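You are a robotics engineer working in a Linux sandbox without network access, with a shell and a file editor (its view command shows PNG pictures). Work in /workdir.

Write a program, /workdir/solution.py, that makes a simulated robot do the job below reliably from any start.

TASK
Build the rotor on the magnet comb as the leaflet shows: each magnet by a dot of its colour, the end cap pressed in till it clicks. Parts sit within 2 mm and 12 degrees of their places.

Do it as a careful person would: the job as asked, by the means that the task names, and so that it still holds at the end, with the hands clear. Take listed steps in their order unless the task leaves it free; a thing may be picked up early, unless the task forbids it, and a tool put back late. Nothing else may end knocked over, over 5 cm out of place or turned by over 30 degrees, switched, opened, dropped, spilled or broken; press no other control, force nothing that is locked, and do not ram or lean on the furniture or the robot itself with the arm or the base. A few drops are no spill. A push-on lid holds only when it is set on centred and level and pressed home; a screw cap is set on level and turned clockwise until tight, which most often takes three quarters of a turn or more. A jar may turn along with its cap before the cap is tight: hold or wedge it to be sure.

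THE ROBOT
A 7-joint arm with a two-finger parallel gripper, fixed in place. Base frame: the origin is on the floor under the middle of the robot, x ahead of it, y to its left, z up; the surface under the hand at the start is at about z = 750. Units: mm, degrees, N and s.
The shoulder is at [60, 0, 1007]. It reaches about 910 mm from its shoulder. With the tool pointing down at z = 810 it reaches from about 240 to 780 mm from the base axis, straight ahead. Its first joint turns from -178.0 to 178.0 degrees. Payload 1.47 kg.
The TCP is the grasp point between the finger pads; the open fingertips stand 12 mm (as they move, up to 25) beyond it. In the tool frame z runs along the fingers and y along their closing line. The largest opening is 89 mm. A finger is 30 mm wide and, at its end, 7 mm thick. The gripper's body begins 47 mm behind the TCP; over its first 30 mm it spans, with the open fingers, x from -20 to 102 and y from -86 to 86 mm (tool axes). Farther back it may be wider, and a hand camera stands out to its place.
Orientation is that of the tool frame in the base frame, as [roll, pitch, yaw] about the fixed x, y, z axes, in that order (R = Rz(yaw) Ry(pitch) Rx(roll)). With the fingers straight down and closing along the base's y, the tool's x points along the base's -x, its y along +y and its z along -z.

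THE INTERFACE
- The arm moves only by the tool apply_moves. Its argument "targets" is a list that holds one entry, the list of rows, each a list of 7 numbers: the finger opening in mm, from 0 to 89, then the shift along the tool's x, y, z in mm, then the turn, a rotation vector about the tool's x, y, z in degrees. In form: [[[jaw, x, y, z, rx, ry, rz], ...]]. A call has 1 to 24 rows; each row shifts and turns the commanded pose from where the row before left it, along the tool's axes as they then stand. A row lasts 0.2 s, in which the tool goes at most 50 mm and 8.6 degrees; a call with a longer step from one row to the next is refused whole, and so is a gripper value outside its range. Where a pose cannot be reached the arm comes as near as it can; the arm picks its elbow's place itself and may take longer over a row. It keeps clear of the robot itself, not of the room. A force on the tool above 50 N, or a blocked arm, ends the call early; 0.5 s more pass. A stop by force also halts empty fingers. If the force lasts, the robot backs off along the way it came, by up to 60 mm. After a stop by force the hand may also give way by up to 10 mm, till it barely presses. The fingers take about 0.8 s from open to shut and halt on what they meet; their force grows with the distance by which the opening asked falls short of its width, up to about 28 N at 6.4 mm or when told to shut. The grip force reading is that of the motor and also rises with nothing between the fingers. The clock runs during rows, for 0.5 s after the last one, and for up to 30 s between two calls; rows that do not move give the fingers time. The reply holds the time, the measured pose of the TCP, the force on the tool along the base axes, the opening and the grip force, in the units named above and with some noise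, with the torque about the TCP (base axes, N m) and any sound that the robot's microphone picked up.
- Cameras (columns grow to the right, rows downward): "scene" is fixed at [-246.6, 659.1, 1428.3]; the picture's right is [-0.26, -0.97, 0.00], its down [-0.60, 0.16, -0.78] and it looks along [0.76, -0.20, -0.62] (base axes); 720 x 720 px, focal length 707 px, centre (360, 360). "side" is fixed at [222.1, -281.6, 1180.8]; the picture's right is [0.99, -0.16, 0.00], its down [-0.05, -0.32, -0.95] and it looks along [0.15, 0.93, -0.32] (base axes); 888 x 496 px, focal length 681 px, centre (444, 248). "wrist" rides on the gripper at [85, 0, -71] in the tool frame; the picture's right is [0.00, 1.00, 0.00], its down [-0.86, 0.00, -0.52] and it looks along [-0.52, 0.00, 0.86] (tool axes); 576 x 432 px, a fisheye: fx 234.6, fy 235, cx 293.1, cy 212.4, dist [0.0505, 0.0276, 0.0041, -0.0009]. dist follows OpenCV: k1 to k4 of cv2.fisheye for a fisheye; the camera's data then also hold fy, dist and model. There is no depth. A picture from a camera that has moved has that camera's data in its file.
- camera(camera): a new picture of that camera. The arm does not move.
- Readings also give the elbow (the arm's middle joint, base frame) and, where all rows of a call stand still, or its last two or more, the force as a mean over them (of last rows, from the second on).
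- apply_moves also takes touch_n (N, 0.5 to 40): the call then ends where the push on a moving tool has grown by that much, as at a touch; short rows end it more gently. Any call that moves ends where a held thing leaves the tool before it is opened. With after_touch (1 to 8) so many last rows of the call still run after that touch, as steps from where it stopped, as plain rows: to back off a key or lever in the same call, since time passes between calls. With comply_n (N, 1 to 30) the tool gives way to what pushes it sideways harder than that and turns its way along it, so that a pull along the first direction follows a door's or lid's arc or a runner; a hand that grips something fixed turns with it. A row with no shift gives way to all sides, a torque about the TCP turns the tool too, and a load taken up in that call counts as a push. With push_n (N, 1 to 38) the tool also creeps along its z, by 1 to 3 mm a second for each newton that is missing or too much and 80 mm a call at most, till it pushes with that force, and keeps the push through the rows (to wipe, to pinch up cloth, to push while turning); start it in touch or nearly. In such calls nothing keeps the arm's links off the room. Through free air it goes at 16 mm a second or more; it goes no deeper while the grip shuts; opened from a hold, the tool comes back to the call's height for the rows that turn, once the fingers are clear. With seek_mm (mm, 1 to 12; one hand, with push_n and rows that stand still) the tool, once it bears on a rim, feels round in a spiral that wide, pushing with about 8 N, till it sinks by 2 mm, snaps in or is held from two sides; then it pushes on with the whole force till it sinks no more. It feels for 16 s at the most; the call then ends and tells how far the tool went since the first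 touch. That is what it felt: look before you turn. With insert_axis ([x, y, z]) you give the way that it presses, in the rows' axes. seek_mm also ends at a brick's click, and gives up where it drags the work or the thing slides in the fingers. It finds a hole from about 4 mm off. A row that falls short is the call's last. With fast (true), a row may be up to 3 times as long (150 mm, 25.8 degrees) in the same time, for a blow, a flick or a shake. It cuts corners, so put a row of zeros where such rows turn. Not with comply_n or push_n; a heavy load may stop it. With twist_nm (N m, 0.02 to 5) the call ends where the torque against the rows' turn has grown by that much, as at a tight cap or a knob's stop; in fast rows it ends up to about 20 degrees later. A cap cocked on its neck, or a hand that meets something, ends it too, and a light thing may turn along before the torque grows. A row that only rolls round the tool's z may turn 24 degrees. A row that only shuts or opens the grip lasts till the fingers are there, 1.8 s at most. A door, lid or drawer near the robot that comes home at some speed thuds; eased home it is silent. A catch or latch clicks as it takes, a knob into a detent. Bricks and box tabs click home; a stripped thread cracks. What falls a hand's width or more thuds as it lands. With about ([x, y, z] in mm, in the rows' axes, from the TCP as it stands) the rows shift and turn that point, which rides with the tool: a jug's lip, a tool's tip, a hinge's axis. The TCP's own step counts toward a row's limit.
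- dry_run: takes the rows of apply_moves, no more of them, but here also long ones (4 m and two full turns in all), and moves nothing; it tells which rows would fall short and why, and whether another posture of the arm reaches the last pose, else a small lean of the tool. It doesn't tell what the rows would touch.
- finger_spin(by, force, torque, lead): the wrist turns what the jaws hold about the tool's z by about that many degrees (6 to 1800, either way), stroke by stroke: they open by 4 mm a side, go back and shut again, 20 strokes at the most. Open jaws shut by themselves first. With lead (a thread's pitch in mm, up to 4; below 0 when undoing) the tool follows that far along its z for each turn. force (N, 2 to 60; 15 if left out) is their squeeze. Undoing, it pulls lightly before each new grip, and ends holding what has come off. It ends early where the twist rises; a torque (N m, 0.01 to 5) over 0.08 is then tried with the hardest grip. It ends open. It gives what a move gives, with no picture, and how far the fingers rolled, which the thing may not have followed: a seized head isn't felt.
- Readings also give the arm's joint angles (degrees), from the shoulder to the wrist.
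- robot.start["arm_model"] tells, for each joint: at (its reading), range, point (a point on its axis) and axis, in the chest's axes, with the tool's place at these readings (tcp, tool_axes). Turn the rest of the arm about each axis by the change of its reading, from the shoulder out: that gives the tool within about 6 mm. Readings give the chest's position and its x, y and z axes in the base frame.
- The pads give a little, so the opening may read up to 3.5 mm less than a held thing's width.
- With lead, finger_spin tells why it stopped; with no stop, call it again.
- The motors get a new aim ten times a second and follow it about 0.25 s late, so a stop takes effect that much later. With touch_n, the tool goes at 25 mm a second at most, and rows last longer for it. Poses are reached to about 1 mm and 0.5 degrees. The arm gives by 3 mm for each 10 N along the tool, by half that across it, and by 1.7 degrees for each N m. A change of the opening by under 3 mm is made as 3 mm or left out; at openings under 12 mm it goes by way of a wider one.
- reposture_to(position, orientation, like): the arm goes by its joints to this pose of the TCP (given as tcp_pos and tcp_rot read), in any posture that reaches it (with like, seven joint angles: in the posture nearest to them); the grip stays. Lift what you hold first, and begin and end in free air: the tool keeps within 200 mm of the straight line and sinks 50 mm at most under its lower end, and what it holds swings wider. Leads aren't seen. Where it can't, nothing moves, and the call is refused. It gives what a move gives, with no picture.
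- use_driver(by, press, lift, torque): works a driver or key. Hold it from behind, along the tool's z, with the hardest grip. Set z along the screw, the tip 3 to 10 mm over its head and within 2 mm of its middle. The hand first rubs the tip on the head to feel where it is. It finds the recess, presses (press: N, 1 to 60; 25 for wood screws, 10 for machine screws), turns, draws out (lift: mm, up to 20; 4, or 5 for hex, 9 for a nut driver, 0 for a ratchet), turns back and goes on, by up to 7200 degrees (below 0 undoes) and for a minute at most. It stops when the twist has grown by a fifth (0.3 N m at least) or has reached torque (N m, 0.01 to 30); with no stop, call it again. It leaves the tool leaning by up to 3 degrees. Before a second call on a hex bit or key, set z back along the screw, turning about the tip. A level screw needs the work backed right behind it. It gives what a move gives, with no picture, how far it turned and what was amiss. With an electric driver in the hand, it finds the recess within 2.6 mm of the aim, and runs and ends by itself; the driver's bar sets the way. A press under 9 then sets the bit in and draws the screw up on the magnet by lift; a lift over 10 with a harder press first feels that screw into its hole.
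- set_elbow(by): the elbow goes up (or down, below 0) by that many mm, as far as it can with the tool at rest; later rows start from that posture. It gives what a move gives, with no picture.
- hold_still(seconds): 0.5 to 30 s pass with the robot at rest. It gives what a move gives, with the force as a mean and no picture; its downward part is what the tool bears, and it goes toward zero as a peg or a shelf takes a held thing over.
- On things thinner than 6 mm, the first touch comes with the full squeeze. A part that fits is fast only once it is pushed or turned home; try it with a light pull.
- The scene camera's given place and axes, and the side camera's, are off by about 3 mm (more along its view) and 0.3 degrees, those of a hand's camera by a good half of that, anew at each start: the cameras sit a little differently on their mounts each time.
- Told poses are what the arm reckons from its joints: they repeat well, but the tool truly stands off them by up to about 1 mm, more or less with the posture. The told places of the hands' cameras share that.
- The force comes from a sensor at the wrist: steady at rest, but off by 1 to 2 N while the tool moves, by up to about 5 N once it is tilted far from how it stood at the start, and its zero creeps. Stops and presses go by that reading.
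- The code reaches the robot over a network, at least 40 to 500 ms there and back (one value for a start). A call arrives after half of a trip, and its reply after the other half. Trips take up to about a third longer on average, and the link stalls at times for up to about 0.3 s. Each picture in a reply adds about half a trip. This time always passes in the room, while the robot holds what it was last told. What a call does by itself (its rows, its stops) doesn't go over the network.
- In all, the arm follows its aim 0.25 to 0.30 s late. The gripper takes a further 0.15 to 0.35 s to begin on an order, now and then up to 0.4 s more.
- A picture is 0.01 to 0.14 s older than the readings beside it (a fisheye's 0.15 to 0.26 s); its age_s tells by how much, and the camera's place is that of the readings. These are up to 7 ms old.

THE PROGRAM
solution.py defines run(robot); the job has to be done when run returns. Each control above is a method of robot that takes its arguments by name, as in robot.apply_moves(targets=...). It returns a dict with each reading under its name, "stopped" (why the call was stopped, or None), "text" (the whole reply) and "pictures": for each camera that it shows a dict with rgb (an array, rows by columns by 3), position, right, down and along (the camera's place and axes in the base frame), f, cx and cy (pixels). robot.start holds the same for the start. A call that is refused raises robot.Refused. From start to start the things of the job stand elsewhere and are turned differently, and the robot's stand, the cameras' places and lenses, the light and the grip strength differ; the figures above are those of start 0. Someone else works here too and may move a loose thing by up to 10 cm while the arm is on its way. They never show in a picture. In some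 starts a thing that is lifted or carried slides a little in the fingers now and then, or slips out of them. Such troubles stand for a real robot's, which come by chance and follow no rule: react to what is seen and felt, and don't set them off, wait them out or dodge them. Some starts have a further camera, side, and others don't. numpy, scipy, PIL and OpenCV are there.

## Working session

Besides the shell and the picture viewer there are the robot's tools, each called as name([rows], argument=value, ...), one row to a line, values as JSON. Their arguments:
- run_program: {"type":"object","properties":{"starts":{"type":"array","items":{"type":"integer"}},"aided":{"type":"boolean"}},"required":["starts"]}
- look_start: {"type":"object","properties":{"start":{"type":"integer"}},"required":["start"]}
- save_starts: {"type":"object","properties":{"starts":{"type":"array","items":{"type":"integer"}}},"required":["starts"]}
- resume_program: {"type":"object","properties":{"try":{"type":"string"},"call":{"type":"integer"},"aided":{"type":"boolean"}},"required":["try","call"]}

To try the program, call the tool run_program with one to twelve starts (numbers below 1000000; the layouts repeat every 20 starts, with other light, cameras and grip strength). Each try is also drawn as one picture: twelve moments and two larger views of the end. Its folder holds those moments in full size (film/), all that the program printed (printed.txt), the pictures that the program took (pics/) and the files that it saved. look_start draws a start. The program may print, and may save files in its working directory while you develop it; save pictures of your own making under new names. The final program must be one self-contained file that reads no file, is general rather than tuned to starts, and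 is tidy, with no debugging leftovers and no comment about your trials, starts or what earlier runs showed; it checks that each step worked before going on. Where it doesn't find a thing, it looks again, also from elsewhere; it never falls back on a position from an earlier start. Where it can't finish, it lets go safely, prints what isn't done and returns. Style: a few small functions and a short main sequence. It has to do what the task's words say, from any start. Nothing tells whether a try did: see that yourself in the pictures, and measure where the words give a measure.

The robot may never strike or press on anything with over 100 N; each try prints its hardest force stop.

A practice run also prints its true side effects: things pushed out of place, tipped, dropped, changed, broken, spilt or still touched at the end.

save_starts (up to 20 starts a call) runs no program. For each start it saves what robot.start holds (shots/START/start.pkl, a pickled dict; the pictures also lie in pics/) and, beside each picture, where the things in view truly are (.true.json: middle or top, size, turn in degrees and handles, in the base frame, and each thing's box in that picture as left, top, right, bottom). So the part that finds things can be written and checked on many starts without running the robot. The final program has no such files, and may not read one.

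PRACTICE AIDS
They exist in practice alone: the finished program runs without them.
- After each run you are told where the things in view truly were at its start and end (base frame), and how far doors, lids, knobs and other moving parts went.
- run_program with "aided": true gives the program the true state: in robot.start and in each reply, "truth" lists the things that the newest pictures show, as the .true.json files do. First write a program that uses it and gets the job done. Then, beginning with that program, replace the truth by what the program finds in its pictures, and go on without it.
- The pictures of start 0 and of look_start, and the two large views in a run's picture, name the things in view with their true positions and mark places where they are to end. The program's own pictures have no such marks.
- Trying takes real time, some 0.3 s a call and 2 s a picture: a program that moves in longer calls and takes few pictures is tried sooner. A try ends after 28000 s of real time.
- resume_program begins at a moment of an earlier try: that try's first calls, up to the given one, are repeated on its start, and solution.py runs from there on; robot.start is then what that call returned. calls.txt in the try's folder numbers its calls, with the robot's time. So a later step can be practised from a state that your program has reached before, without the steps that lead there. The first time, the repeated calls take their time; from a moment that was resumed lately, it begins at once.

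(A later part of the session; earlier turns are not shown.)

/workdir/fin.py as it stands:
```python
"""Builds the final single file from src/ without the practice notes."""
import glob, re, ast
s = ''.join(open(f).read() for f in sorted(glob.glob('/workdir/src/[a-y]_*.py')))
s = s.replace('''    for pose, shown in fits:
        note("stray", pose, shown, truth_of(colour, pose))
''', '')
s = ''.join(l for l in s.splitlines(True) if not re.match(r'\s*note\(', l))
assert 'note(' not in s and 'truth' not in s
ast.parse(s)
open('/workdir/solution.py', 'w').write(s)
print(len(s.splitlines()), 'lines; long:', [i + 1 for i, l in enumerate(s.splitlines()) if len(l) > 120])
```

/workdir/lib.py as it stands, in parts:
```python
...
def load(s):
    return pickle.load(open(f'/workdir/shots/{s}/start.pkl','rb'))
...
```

View /workdir/runs/030_start266/film.png

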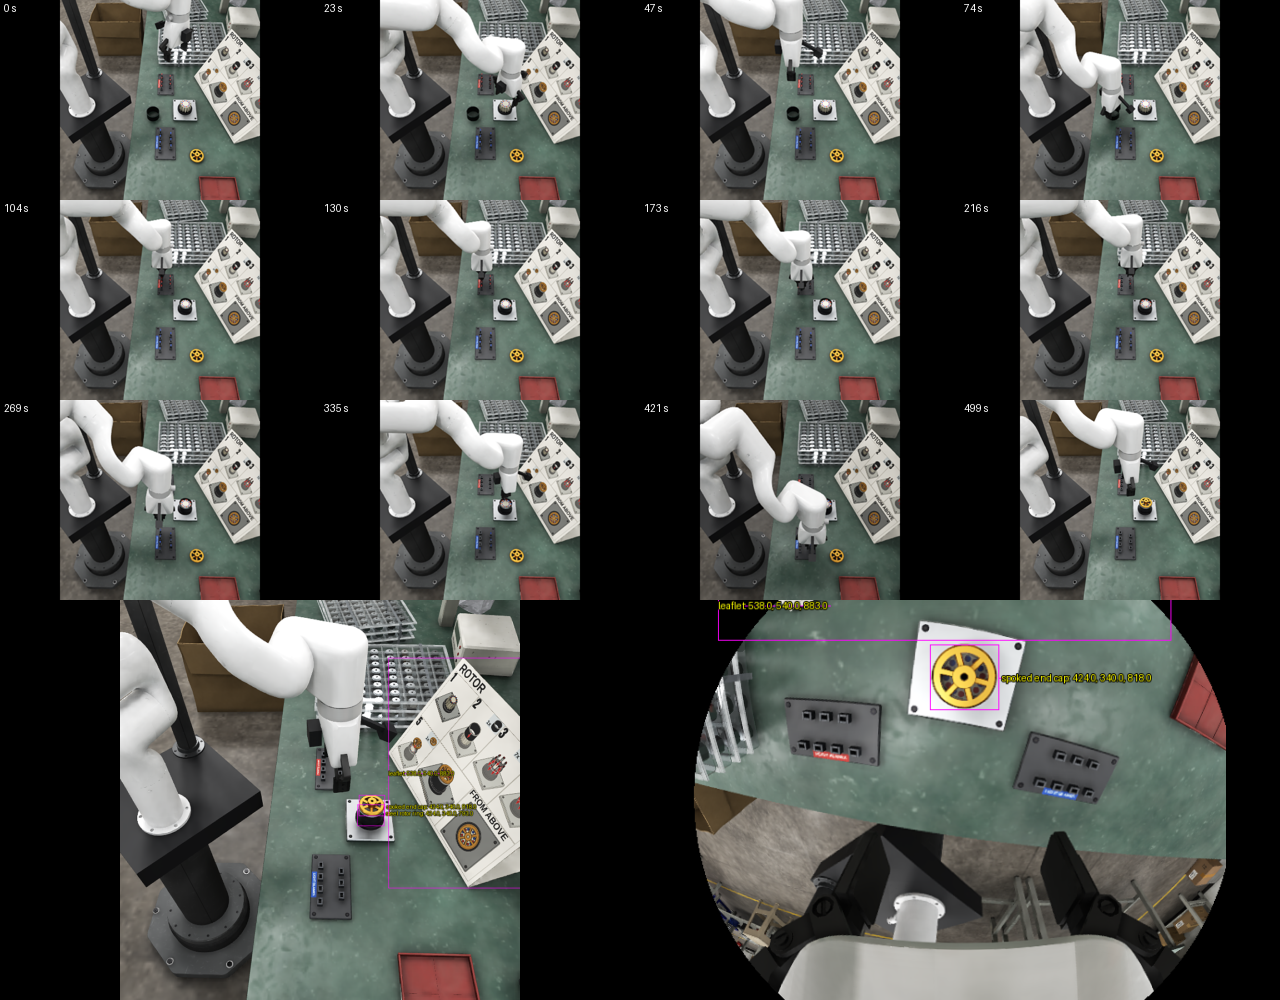

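```bash
cd /workdir; head -c 1500 runs/030_start203/calls.txt; echo; for s in 203 224 245 266 287 308 329 350 371 392; do echo "== $s: $(ls runs/030_start$s/pics/*.png | wc -l) pics"; grep -n -i -E "heard|thud|snap|click|left|slip|force" runs/030_start$s/calls.txt | cut -c1-220 | head; done; ls runs/030_start266/film runs/030_start266; grep -l leaflet shots/*/pics/*.true.json | head -40
```

```text
1 5.5 s apply_moves
2 5.5 s camera
3 7.4 s apply_moves
4 8.4 s apply_moves
5 11.4 s apply_moves
6 12.4 s apply_moves
7 13.4 s apply_moves
8 15.4 s apply_moves
9 15.5 s camera
10 16.7 s apply_moves
11 16.8 s camera
12 20.2 s apply_moves
13 20.3 s camera
14 21.6 s apply_moves
15 21.6 s camera
16 25.1 s apply_moves
17 25.1 s camera
18 26.2 s apply_moves
19 26.2 s camera
20 31.7 s apply_moves
21 35.1 s apply_moves
22 35.1 s camera
23 36.2 s apply_moves
24 36.2 s camera
25 40.9 s apply_moves
26 41.0 s camera
27 44.7 s apply_moves
28 44.8 s camera
29 47.7 s apply_moves
30 47.8 s camera
31 51.3 s apply_moves
32 51.3 s camera
33 53.3 s apply_moves
34 53.4 s camera
35 58.7 s apply_moves
36 59.7 s apply_moves
37 62.3 s apply_moves
38 62.3 s camera
39 65.6 s apply_moves
40 67.4 s apply_moves
41 69.0 s apply_moves
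42 74.2 s apply_moves
43 75.2 s apply_moves
44 80.6 s apply_moves
45 82.0 s apply_moves
46 83.2 s apply_moves
47 84.4 s apply_moves
48 84.5 s camera
49 85.5 s apply_moves
50 85.5 s camera
51 88.8 s apply_moves
52 88.8 s camera
53 90.4 s apply_moves
54 91.4 s apply_moves
55 94.0 s apply_moves
56 96.2 s apply_moves
57 98.0 s apply_moves
58 99.4 s apply_moves
59 101.4 s apply_moves
60 103.4 s apply_moves
61 104.4 s apply_moves
62 106.6 s apply_moves
63 108.0 s apply_moves
64 109.0 s apply_moves
65 111.0 s apply_moves
66 112.0 s apply_moves
67 114.8 s apply_moves
68 117.6 s apply_moves
69 119.4 s apply_moves
70 120.8 s apply_moves
71 122.8 s apply_moves
72 124.6 s apply_moves
73 12
== 203: 48 pics
== 224: 31 pics
== 245: 31 pics
== 266: 31 pics
== 287: 33 pics
== 308: 31 pics
== 329: 31 pics
== 350: 31 pics
== 371: 31 pics
== 392: 31 pics
runs/030_start266:
calls.txt
film
film.png
pics
printed.txt
solution.py

runs/030_start266/film:
00_0s.png
01_23s.png
02_47s.png
03_74s.png
04_104s.png
05_130s.png
06_173s.png
07_216s.png
08_269s.png
09_335s.png
10_421s.png
11_499s.png
```

```bash
cd /workdir && ls runs/030_start266/pics | tail -14; cat > mont.py <<'P'
import sys,glob,cv2,json,numpy as np
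rows=[]
run=sys.argv[1]
tiles=[]
for d in sorted(glob.glob(f'runs/{run}_start*'),key=lambda d:int(d.split('start')[1])):
    P=sorted(glob.glob(d+'/pics/*wrist.png'))
    # pictures taken plumb over the comb share the last one's camera place
    J=[json.load(open(p[:-4]+'.json')) for p in P]
    pos=np.array([j['position'] for j in J]); near=[i for i in range(len(P)) if np.linalg.norm(pos[i]-pos[-1])<6]
    far=max(i for i in range(len(P)) if i not in near)
    before=max(i for i in near if i<far)
    pair=[]
    for i in (before,near[-1]):
        im=cv2.imread(P[i]); j=J[i]
        cx,cy=int(j['cx']),int(j['cy']-j['f']*0.553)
        c=im[max(cy-60,0):max(cy-60,0)+125,cx-62:cx+63]; c=cv2.resize(c,(312,312),interpolation=cv2.INTER_CUBIC)
        cv2.putText(c,d.split('start')[1],(4,18),0,0.6,(0,0,255),2); pair.append(c)
    tiles.append(np.hstack(pair))
while len(tiles)%2: tiles.append(np.zeros_like(tiles[0]))
cv2.imwrite('v/mont.png',np.vstack([np.hstack(tiles[i:i+2]) for i in range(0,len(tiles),2)]))
P
python3 mont.py 030
```

```text
269_wrist.json
269_wrist.png
271_wrist.json
271_wrist.png
274_wrist.json
274_wrist.png
276_wrist.json
276_wrist.png
280_wrist.json
280_wrist.png
291_wrist.json
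291_wrist.png
304_wrist.json
304_wrist.png
```

View /workdir/v/mont.png

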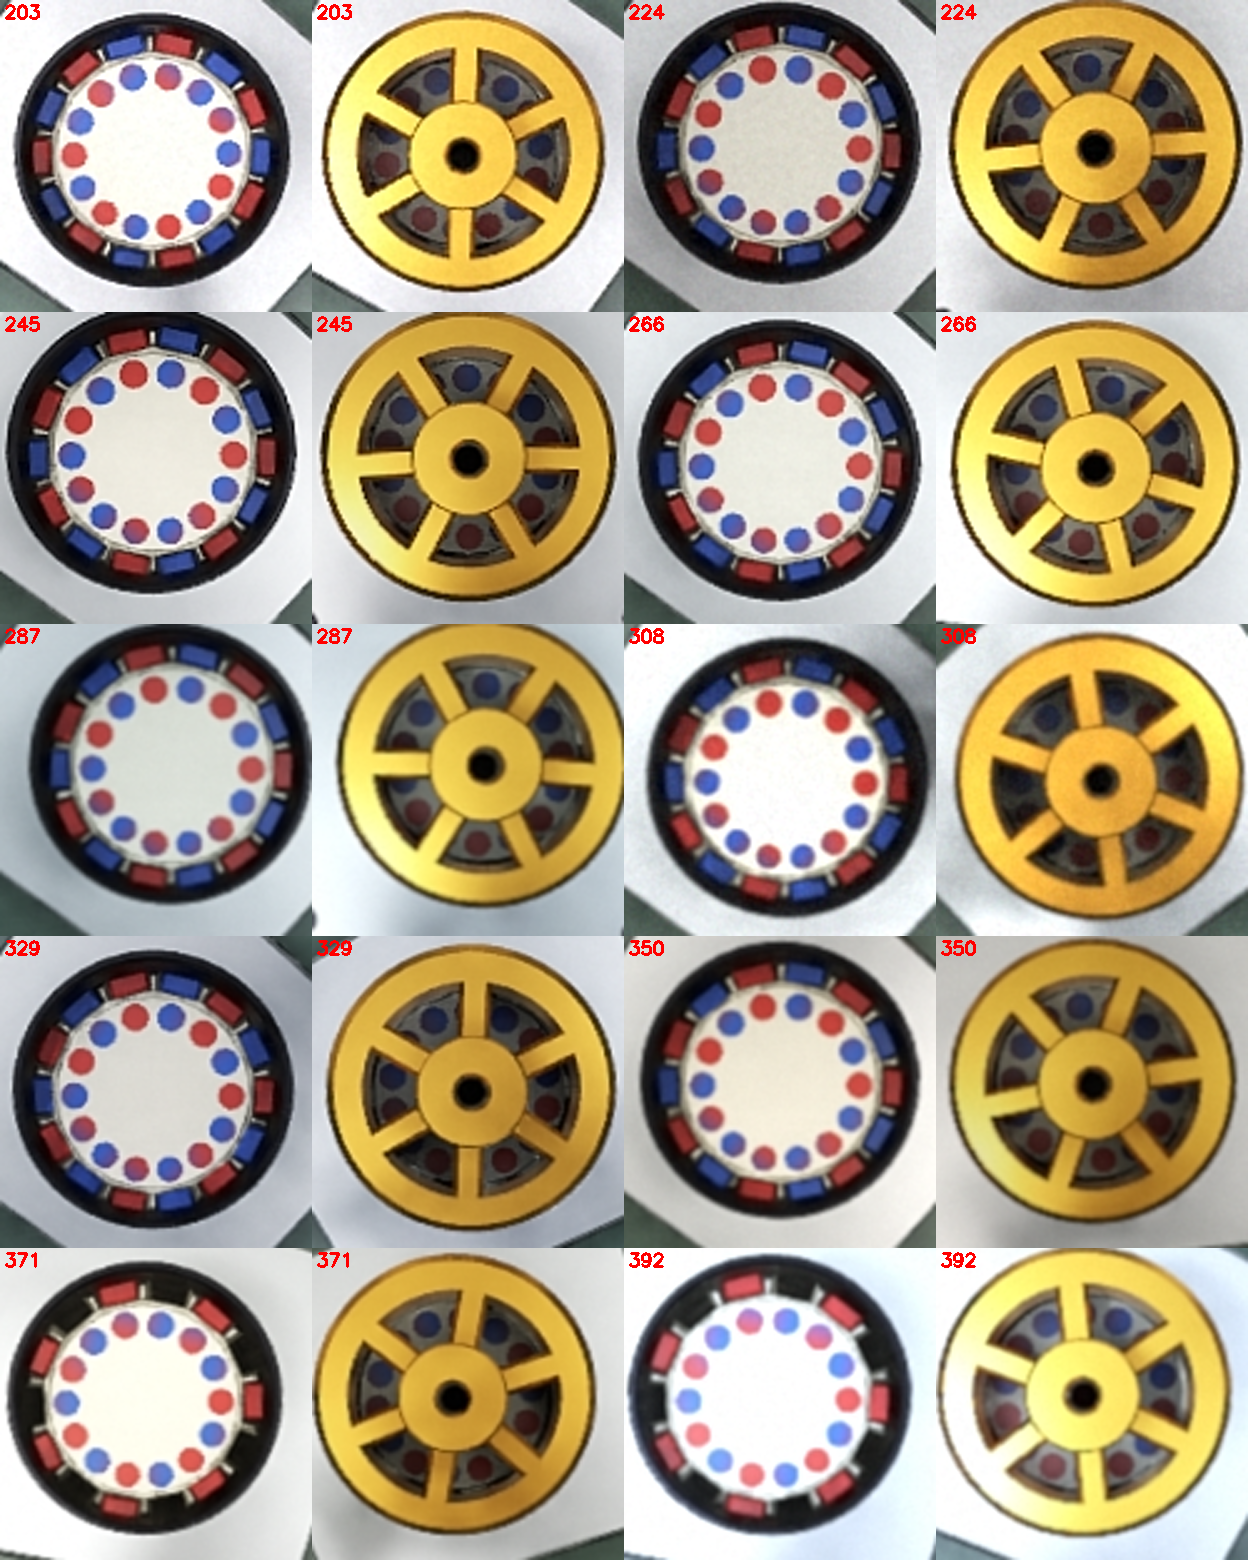

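```bash
cd /workdir && python3 - <<'P'
import re
for s in (224,203,287,350):
    L=[l.split() for l in open(f'runs/030_start{s}/calls.txt')]
    out=[];n=0
    for l in L:
        if l[3]=='camera':
            out.append(f'{n}m C{l[0]}'); n=0
        else: n+=1
    print(s,' '.join(out),n)
P
cat hooks/text.py; ls runs/030_start203/pics | grep png | tr '\n' ' '
```

```text
224 1m C2 6m C9 1m C11 1m C13 1m C15 1m C17 1m C19 2m C22 1m C24 1m C26 1m C28 1m C30 1m C32 1m C34 3m C38 9m C48 1m C50 1m C52 88m C141 1m C143 1m C145 88m C234 1m C236 1m C238 1m C240 3m C244 9m C254 13m C268 2
203 1m C2 6m C9 1m C11 1m C13 1m C15 1m C17 1m C19 2m C22 1m C24 1m C26 1m C28 1m C30 1m C32 1m C34 3m C38 9m C48 1m C50 1m C52 69m C122 2m C125 13m C139 1m C141 1m C143 1m C145 1m C147 1m C149 1m C151 1m C153 1m C155 15m C171 1m C173 1m C175 19m C195 1m C197 1m C199 13m C213 1m C215 1m C217 85m C303 1m C305 1m C307 1m C309 3m C313 9m C323 12m C336 2
287 1m C2 6m C9 1m C11 1m C13 1m C15 1m C17 1m C19 2m C22 1m C24 1m C26 1m C28 1m C30 1m C32 1m C34 3m C38 9m C48 1m C50 1m C52 80m C133 1m C135 13m C149 1m C151 1m C153 85m C239 1m C241 1m C243 1m C245 3m C249 9m C259 14m C274 2
350 1m C2 6m C9 1m C11 1m C13 1m C15 1m C17 1m C19 2m C22 1m C24 1m C26 1m C28 1m C30 1m C32 1m C34 3m C38 9m C48 1m C50 1m C52 85m C138 1m C140 1m C142 100m C243 1m C245 1m C247 1m C249 3m C253 42m C296 14m C311 2
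def run(robot):
    print(robot.start["text"])
000_scene.png 000_side.png 000_wrist.png 003_wrist.png 011_wrist.png 014_wrist.png 016_wrist.png 018_wrist.png 021_wrist.png 023_wrist.png 027_wrist.png 029_wrist.png 032_wrist.png 034_wrist.png 037_wrist.png 039_wrist.png 042_wrist.png 047_wrist.png 060_wrist.png 062_wrist.png 065_wrist.png 149_wrist.png 153_wrist.png 168_wrist.png 171_wrist.png 173_wrist.png 175_wrist.png 177_wrist.png 179_wrist.png 181_wrist.png 183_wrist.png 186_wrist.png 204_wrist.png 206_wrist.png 208_wrist.png 230_wrist.png 233_wrist.png 235_wrist.png 250_wrist.png 252_wrist.png 254_wrist.png 347_wrist.png 349_wrist.png 351_wrist.png 353_wrist.png 357_wrist.png 368_wrist.png 381_wrist.png 
```

View /workdir/runs/030_start203/film.png

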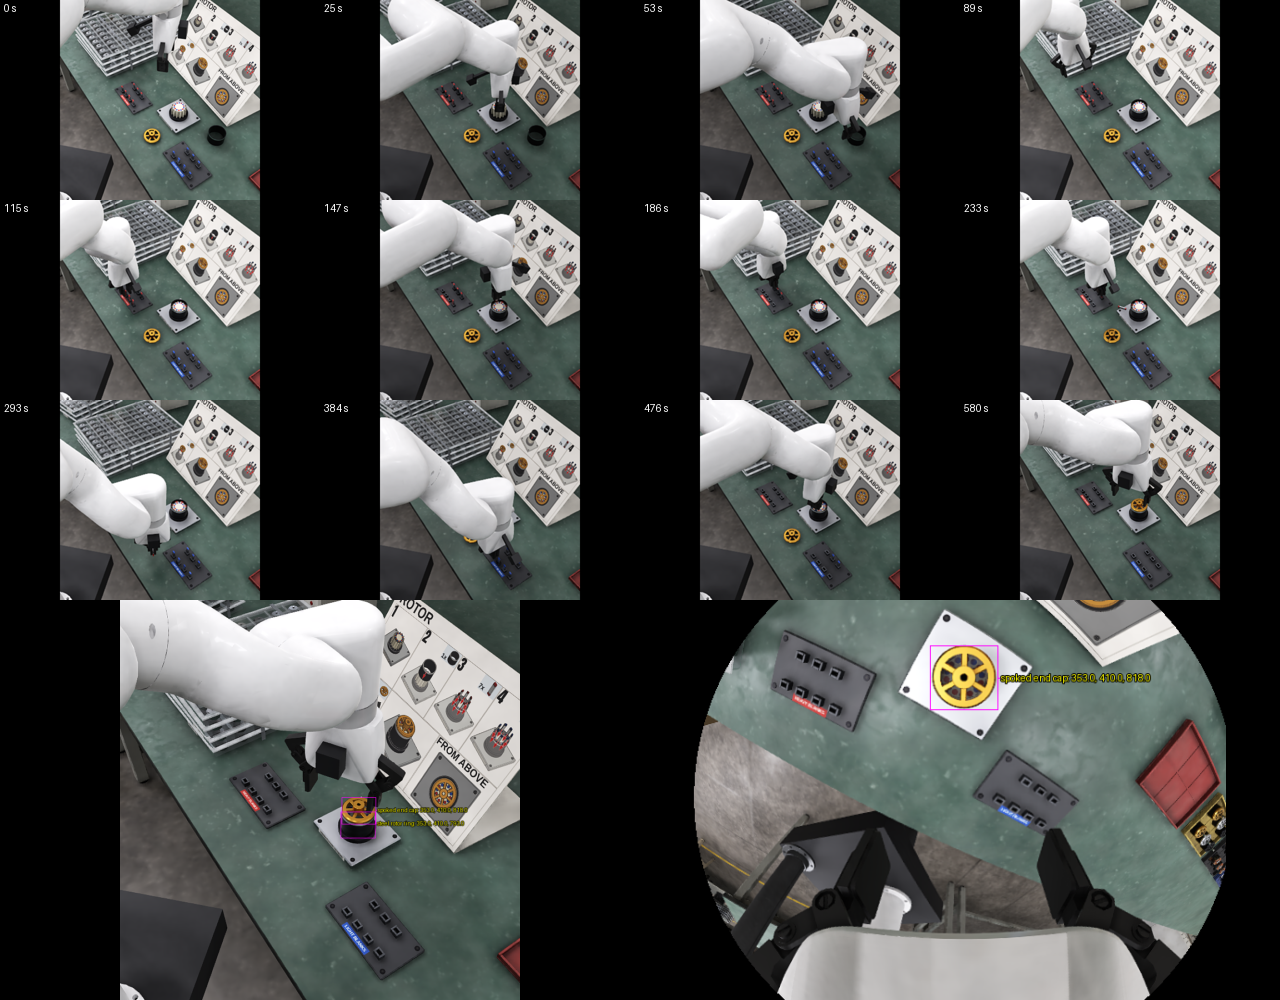

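```bash
cd /workdir && cp solution.py old/final_v1.py && sed -n '126,136p' runs/030_start287/calls.txt; sed -n '252,298p' runs/030_start350/calls.txt | tr '\n' ';' | sed 's/ s apply_moves//g'; cat > solution.py <<'P'
def run(robot):
    s = robot.start
    print({k: s[k] for k in ("tcp_pos", "tcp_rot", "opening", "wrist_force", "stopped", "heard") if k in s})
    r = robot.camera(camera="wrist")
    for t in r.get("truth", []):
        if "cap" in t["name"] or "ring" in t["name"] or "red" in t["name"]:
            print(t["name"], t["centre"], t.get("yaw"), t.get("tilt"))
P
```

```text
126 237.8 s apply_moves
127 240.7 s apply_moves
128 243.8 s apply_moves
129 245.8 s apply_moves
130 247.1 s apply_moves
131 248.4 s apply_moves
132 249.8 s apply_moves
133 250.1 s camera
134 252.2 s apply_moves
135 252.4 s camera
136 254.1 s apply_moves
252 428.0;253 428.0 s camera;254 431.1;255 432.9;256 434.4;257 436.4;258 437.4;259 440.0;260 441.0;261 442.0;262 443.3;263 444.3;264 445.3;265 446.8;266 447.8;267 448.8;268 450.3;269 451.3;270 452.2;271 453.8;272 454.8;273 455.8;274 457.3;275 458.3;276 459.3;277 460.8;278 461.8;279 462.8;280 464.4;281 465.3;282 466.3;283 467.9;284 468.9;285 469.8;286 471.4;287 472.4;288 473.4;289 474.9;290 475.9;291 476.9;292 478.4;293 479.8;294 480.8;295 482.5;296 482.6 s camera;297 483.8;298 485.8;
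```

resume_program(try="030_start350", call=261, aided=true)

```text
start 350: the program ran to its end; ended at 442 s after 1 calls; force stops 0; side effects: rotor cap is still touched; picture: runs/031_start350/film.png
truly, at the start (base frame, mm): steel rotor ring middle [379.0, 505.0, 769.0], turned -140.0 degrees; red magnet blank middle [266.0, 410.0, 772.0], turned -45.0 degrees; red magnet blank middle [286.0, 390.0, 772.0], turned -45.0 degrees; red magnet blank middle [305.0, 371.0, 772.0], turned -45.0 degrees; red magnet blank middle [325.0, 351.0, 772.0], turned -45.0 degrees; red magnet blank middle [307.0, 431.0, 772.0], turned -45.0 degrees; red magnet blank middle [327.0, 412.0, 772.0], turned -45.0 degrees; red magnet blank middle [346.0, 392.0, 772.0], turned -45.0 degrees; blue magnet blank middle [506.0, 170.0, 772.0], turned -45.0 degrees; blue magnet blank middle [526.0, 150.0, 772.0], turned -45.0 degrees; blue magnet blank middle [546.0, 130.0, 772.0], turned -45.0 degrees; blue magnet blank middle [566.0, 111.0, 772.0], turned -45.0 degrees; blue magnet blank middle [547.0, 191.0, 772.0], turned -45.0 degrees; blue magnet blank middle [567.0, 171.0, 772.0], turned -45.0 degrees; blue magnet blank middle [587.0, 152.0, 772.0], turned -45.0 degrees; spoked end cap middle [412.0, 260.0, 761.0], turned 99.0 degrees
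truly, at the end (base frame, mm): steel rotor ring middle [495.0, 340.0, 793.0], turned 69.0 degrees; red magnet blank middle [518.0, 348.0, 790.0], turned -70.0 degrees; red magnet blank middle [503.0, 363.0, 790.0], turned -18.0 degrees; red magnet blank middle [482.0, 360.0, 790.0], turned 30.0 degrees; red magnet blank middle [471.0, 343.0, 790.0], turned -98.0 degrees; red magnet blank middle [478.0, 323.0, 790.0], turned -43.0 degrees; red magnet blank middle [498.0, 316.0, 790.0], turned 8.0 degrees; red magnet blank middle [516.0, 327.0, 790.0], turned 59.0 degrees; blue magnet blank middle [512.0, 357.0, 790.0], turned -44.0 degrees; blue magnet blank middle [492.0, 363.0, 790.0], turned 7.0 degrees; blue magnet blank middle [475.0, 353.0, 790.0], turned 58.0 degrees; blue magnet blank middle [472.0, 332.0, 790.0], turned -71.0 degrees; blue magnet blank middle [487.0, 317.0, 790.0], turned -19.0 degrees; blue magnet blank middle [508.0, 320.0, 790.0], turned -148.0 degrees; blue magnet blank middle [519.0, 337.0, 790.0], turned -96.0 degrees; spoked end cap middle [497.0, 340.0, 825.0], turned 136.0 degrees
{'tcp_pos': [496.3, 340.3, 852.4], 'tcp_rot': [-180.0, 0.1, 36.4], 'opening': 19.7, 'wrist_force': [0.4, -0.5, -0.7], 'stopped': None}
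steel rotor ring [495.0, 340.0, 793.0] 69.0 0
red magnet blank [518.0, 348.0, 790.0] -70.0 0
red magnet blank [503.0, 363.0, 790.0] -18.0 0
red magnet blank [482.0, 360.0, 790.0] 30.0 0
red magnet blank [471.0, 343.0, 790.0] -98.0 0
red magnet blank [478.0, 323.0, 790.0] -43.0 0
red magnet blank [498.0, 316.0, 790.0] 8.0 0
red magnet blank [516.0, 327.0, 790.0] 59.0 0
spoked end cap [497.0, 340.0, 825.0] 136.0 3
```

resume_program(try="030_start287", call=131, aided=true)

```text
start 287: the program ran to its end; ended at 249 s after 1 calls; force stops 0; side effects: none; picture: runs/032_start287/film.png
truly, at the start (base frame, mm): steel rotor ring middle [370.0, 504.0, 769.0], turned 128.0 degrees; red magnet blank middle [231.0, 445.0, 772.0], turned -45.0 degrees; red magnet blank middle [250.0, 426.0, 772.0], turned -45.0 degrees; red magnet blank middle [270.0, 406.0, 772.0], turned -45.0 degrees; red magnet blank middle [290.0, 386.0, 772.0], turned -45.0 degrees; red magnet blank middle [272.0, 467.0, 772.0], turned -45.0 degrees; red magnet blank middle [291.0, 447.0, 772.0], turned -45.0 degrees; red magnet blank middle [311.0, 427.0, 772.0], turned -45.0 degrees; blue magnet blank middle [471.0, 205.0, 772.0], turned -45.0 degrees; blue magnet blank middle [491.0, 185.0, 772.0], turned -45.0 degrees; blue magnet blank middle [511.0, 165.0, 772.0], turned -45.0 degrees; blue magnet blank middle [530.0, 146.0, 772.0], turned -45.0 degrees; blue magnet blank middle [512.0, 226.0, 772.0], turned -45.0 degrees; blue magnet blank middle [532.0, 206.0, 772.0], turned -45.0 degrees; blue magnet blank middle [552.0, 187.0, 772.0], turned -45.0 degrees; spoked end cap middle [323.0, 277.0, 761.0], turned 77.0 degrees
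truly, at the end (base frame, mm): steel rotor ring middle [459.0, 375.0, 793.0], turned 84.0 degrees; red magnet blank middle [483.0, 383.0, 790.0], turned -71.0 degrees; red magnet blank middle [467.0, 398.0, 790.0], turned -19.0 degrees; red magnet blank middle [447.0, 396.0, 790.0], turned 31.0 degrees; red magnet blank middle [436.0, 377.0, 790.0], turned -96.0 degrees; red magnet blank middle [442.0, 358.0, 790.0], turned -44.0 degrees; red magnet blank middle [463.0, 351.0, 790.0], turned 6.0 degrees; red magnet blank middle [312.0, 429.0, 772.0], turned -45.0 degrees; blue magnet blank middle [471.0, 205.0, 772.0], turned -45.0 degrees; blue magnet blank middle [491.0, 185.0, 772.0], turned -45.0 degrees; blue magnet blank middle [511.0, 165.0, 772.0], turned -45.0 degrees; blue magnet blank middle [530.0, 146.0, 772.0], turned -45.0 degrees; blue magnet blank middle [512.0, 226.0, 772.0], turned -45.0 degrees; blue magnet blank middle [532.0, 206.0, 772.0], turned -45.0 degrees; blue magnet blank middle [552.0, 187.0, 772.0], turned -45.0 degrees; spoked end cap middle [323.0, 277.0, 761.0], turned 77.0 degrees
{'tcp_pos': [311.3, 427.3, 867.6], 'tcp_rot': [179.9, -0.1, -44.9], 'opening': 0.0, 'wrist_force': [0.4, -0.4, 0.1], 'stopped': None}
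steel rotor ring [459.0, 375.0, 793.0] 84.0 0
red magnet blank [483.0, 383.0, 790.0] -71.0 0
red magnet blank [467.0, 398.0, 790.0] -19.0 0
red magnet blank [447.0, 396.0, 790.0] 31.0 0
red magnet blank [436.0, 377.0, 790.0] -96.0 0
red magnet blank [442.0, 358.0, 790.0] -44.0 0
red magnet blank [463.0, 351.0, 790.0] 6.0 0
red magnet blank [312.0, 429.0, 772.0] -45.0 8
spoked end cap [323.0, 277.0, 761.0] 77.0 0
```

```bash
cd /workdir && python3 fin.py && cmp solution.py old/final_v1.py && echo same
```

```text
1231 lines; long: []
same
```

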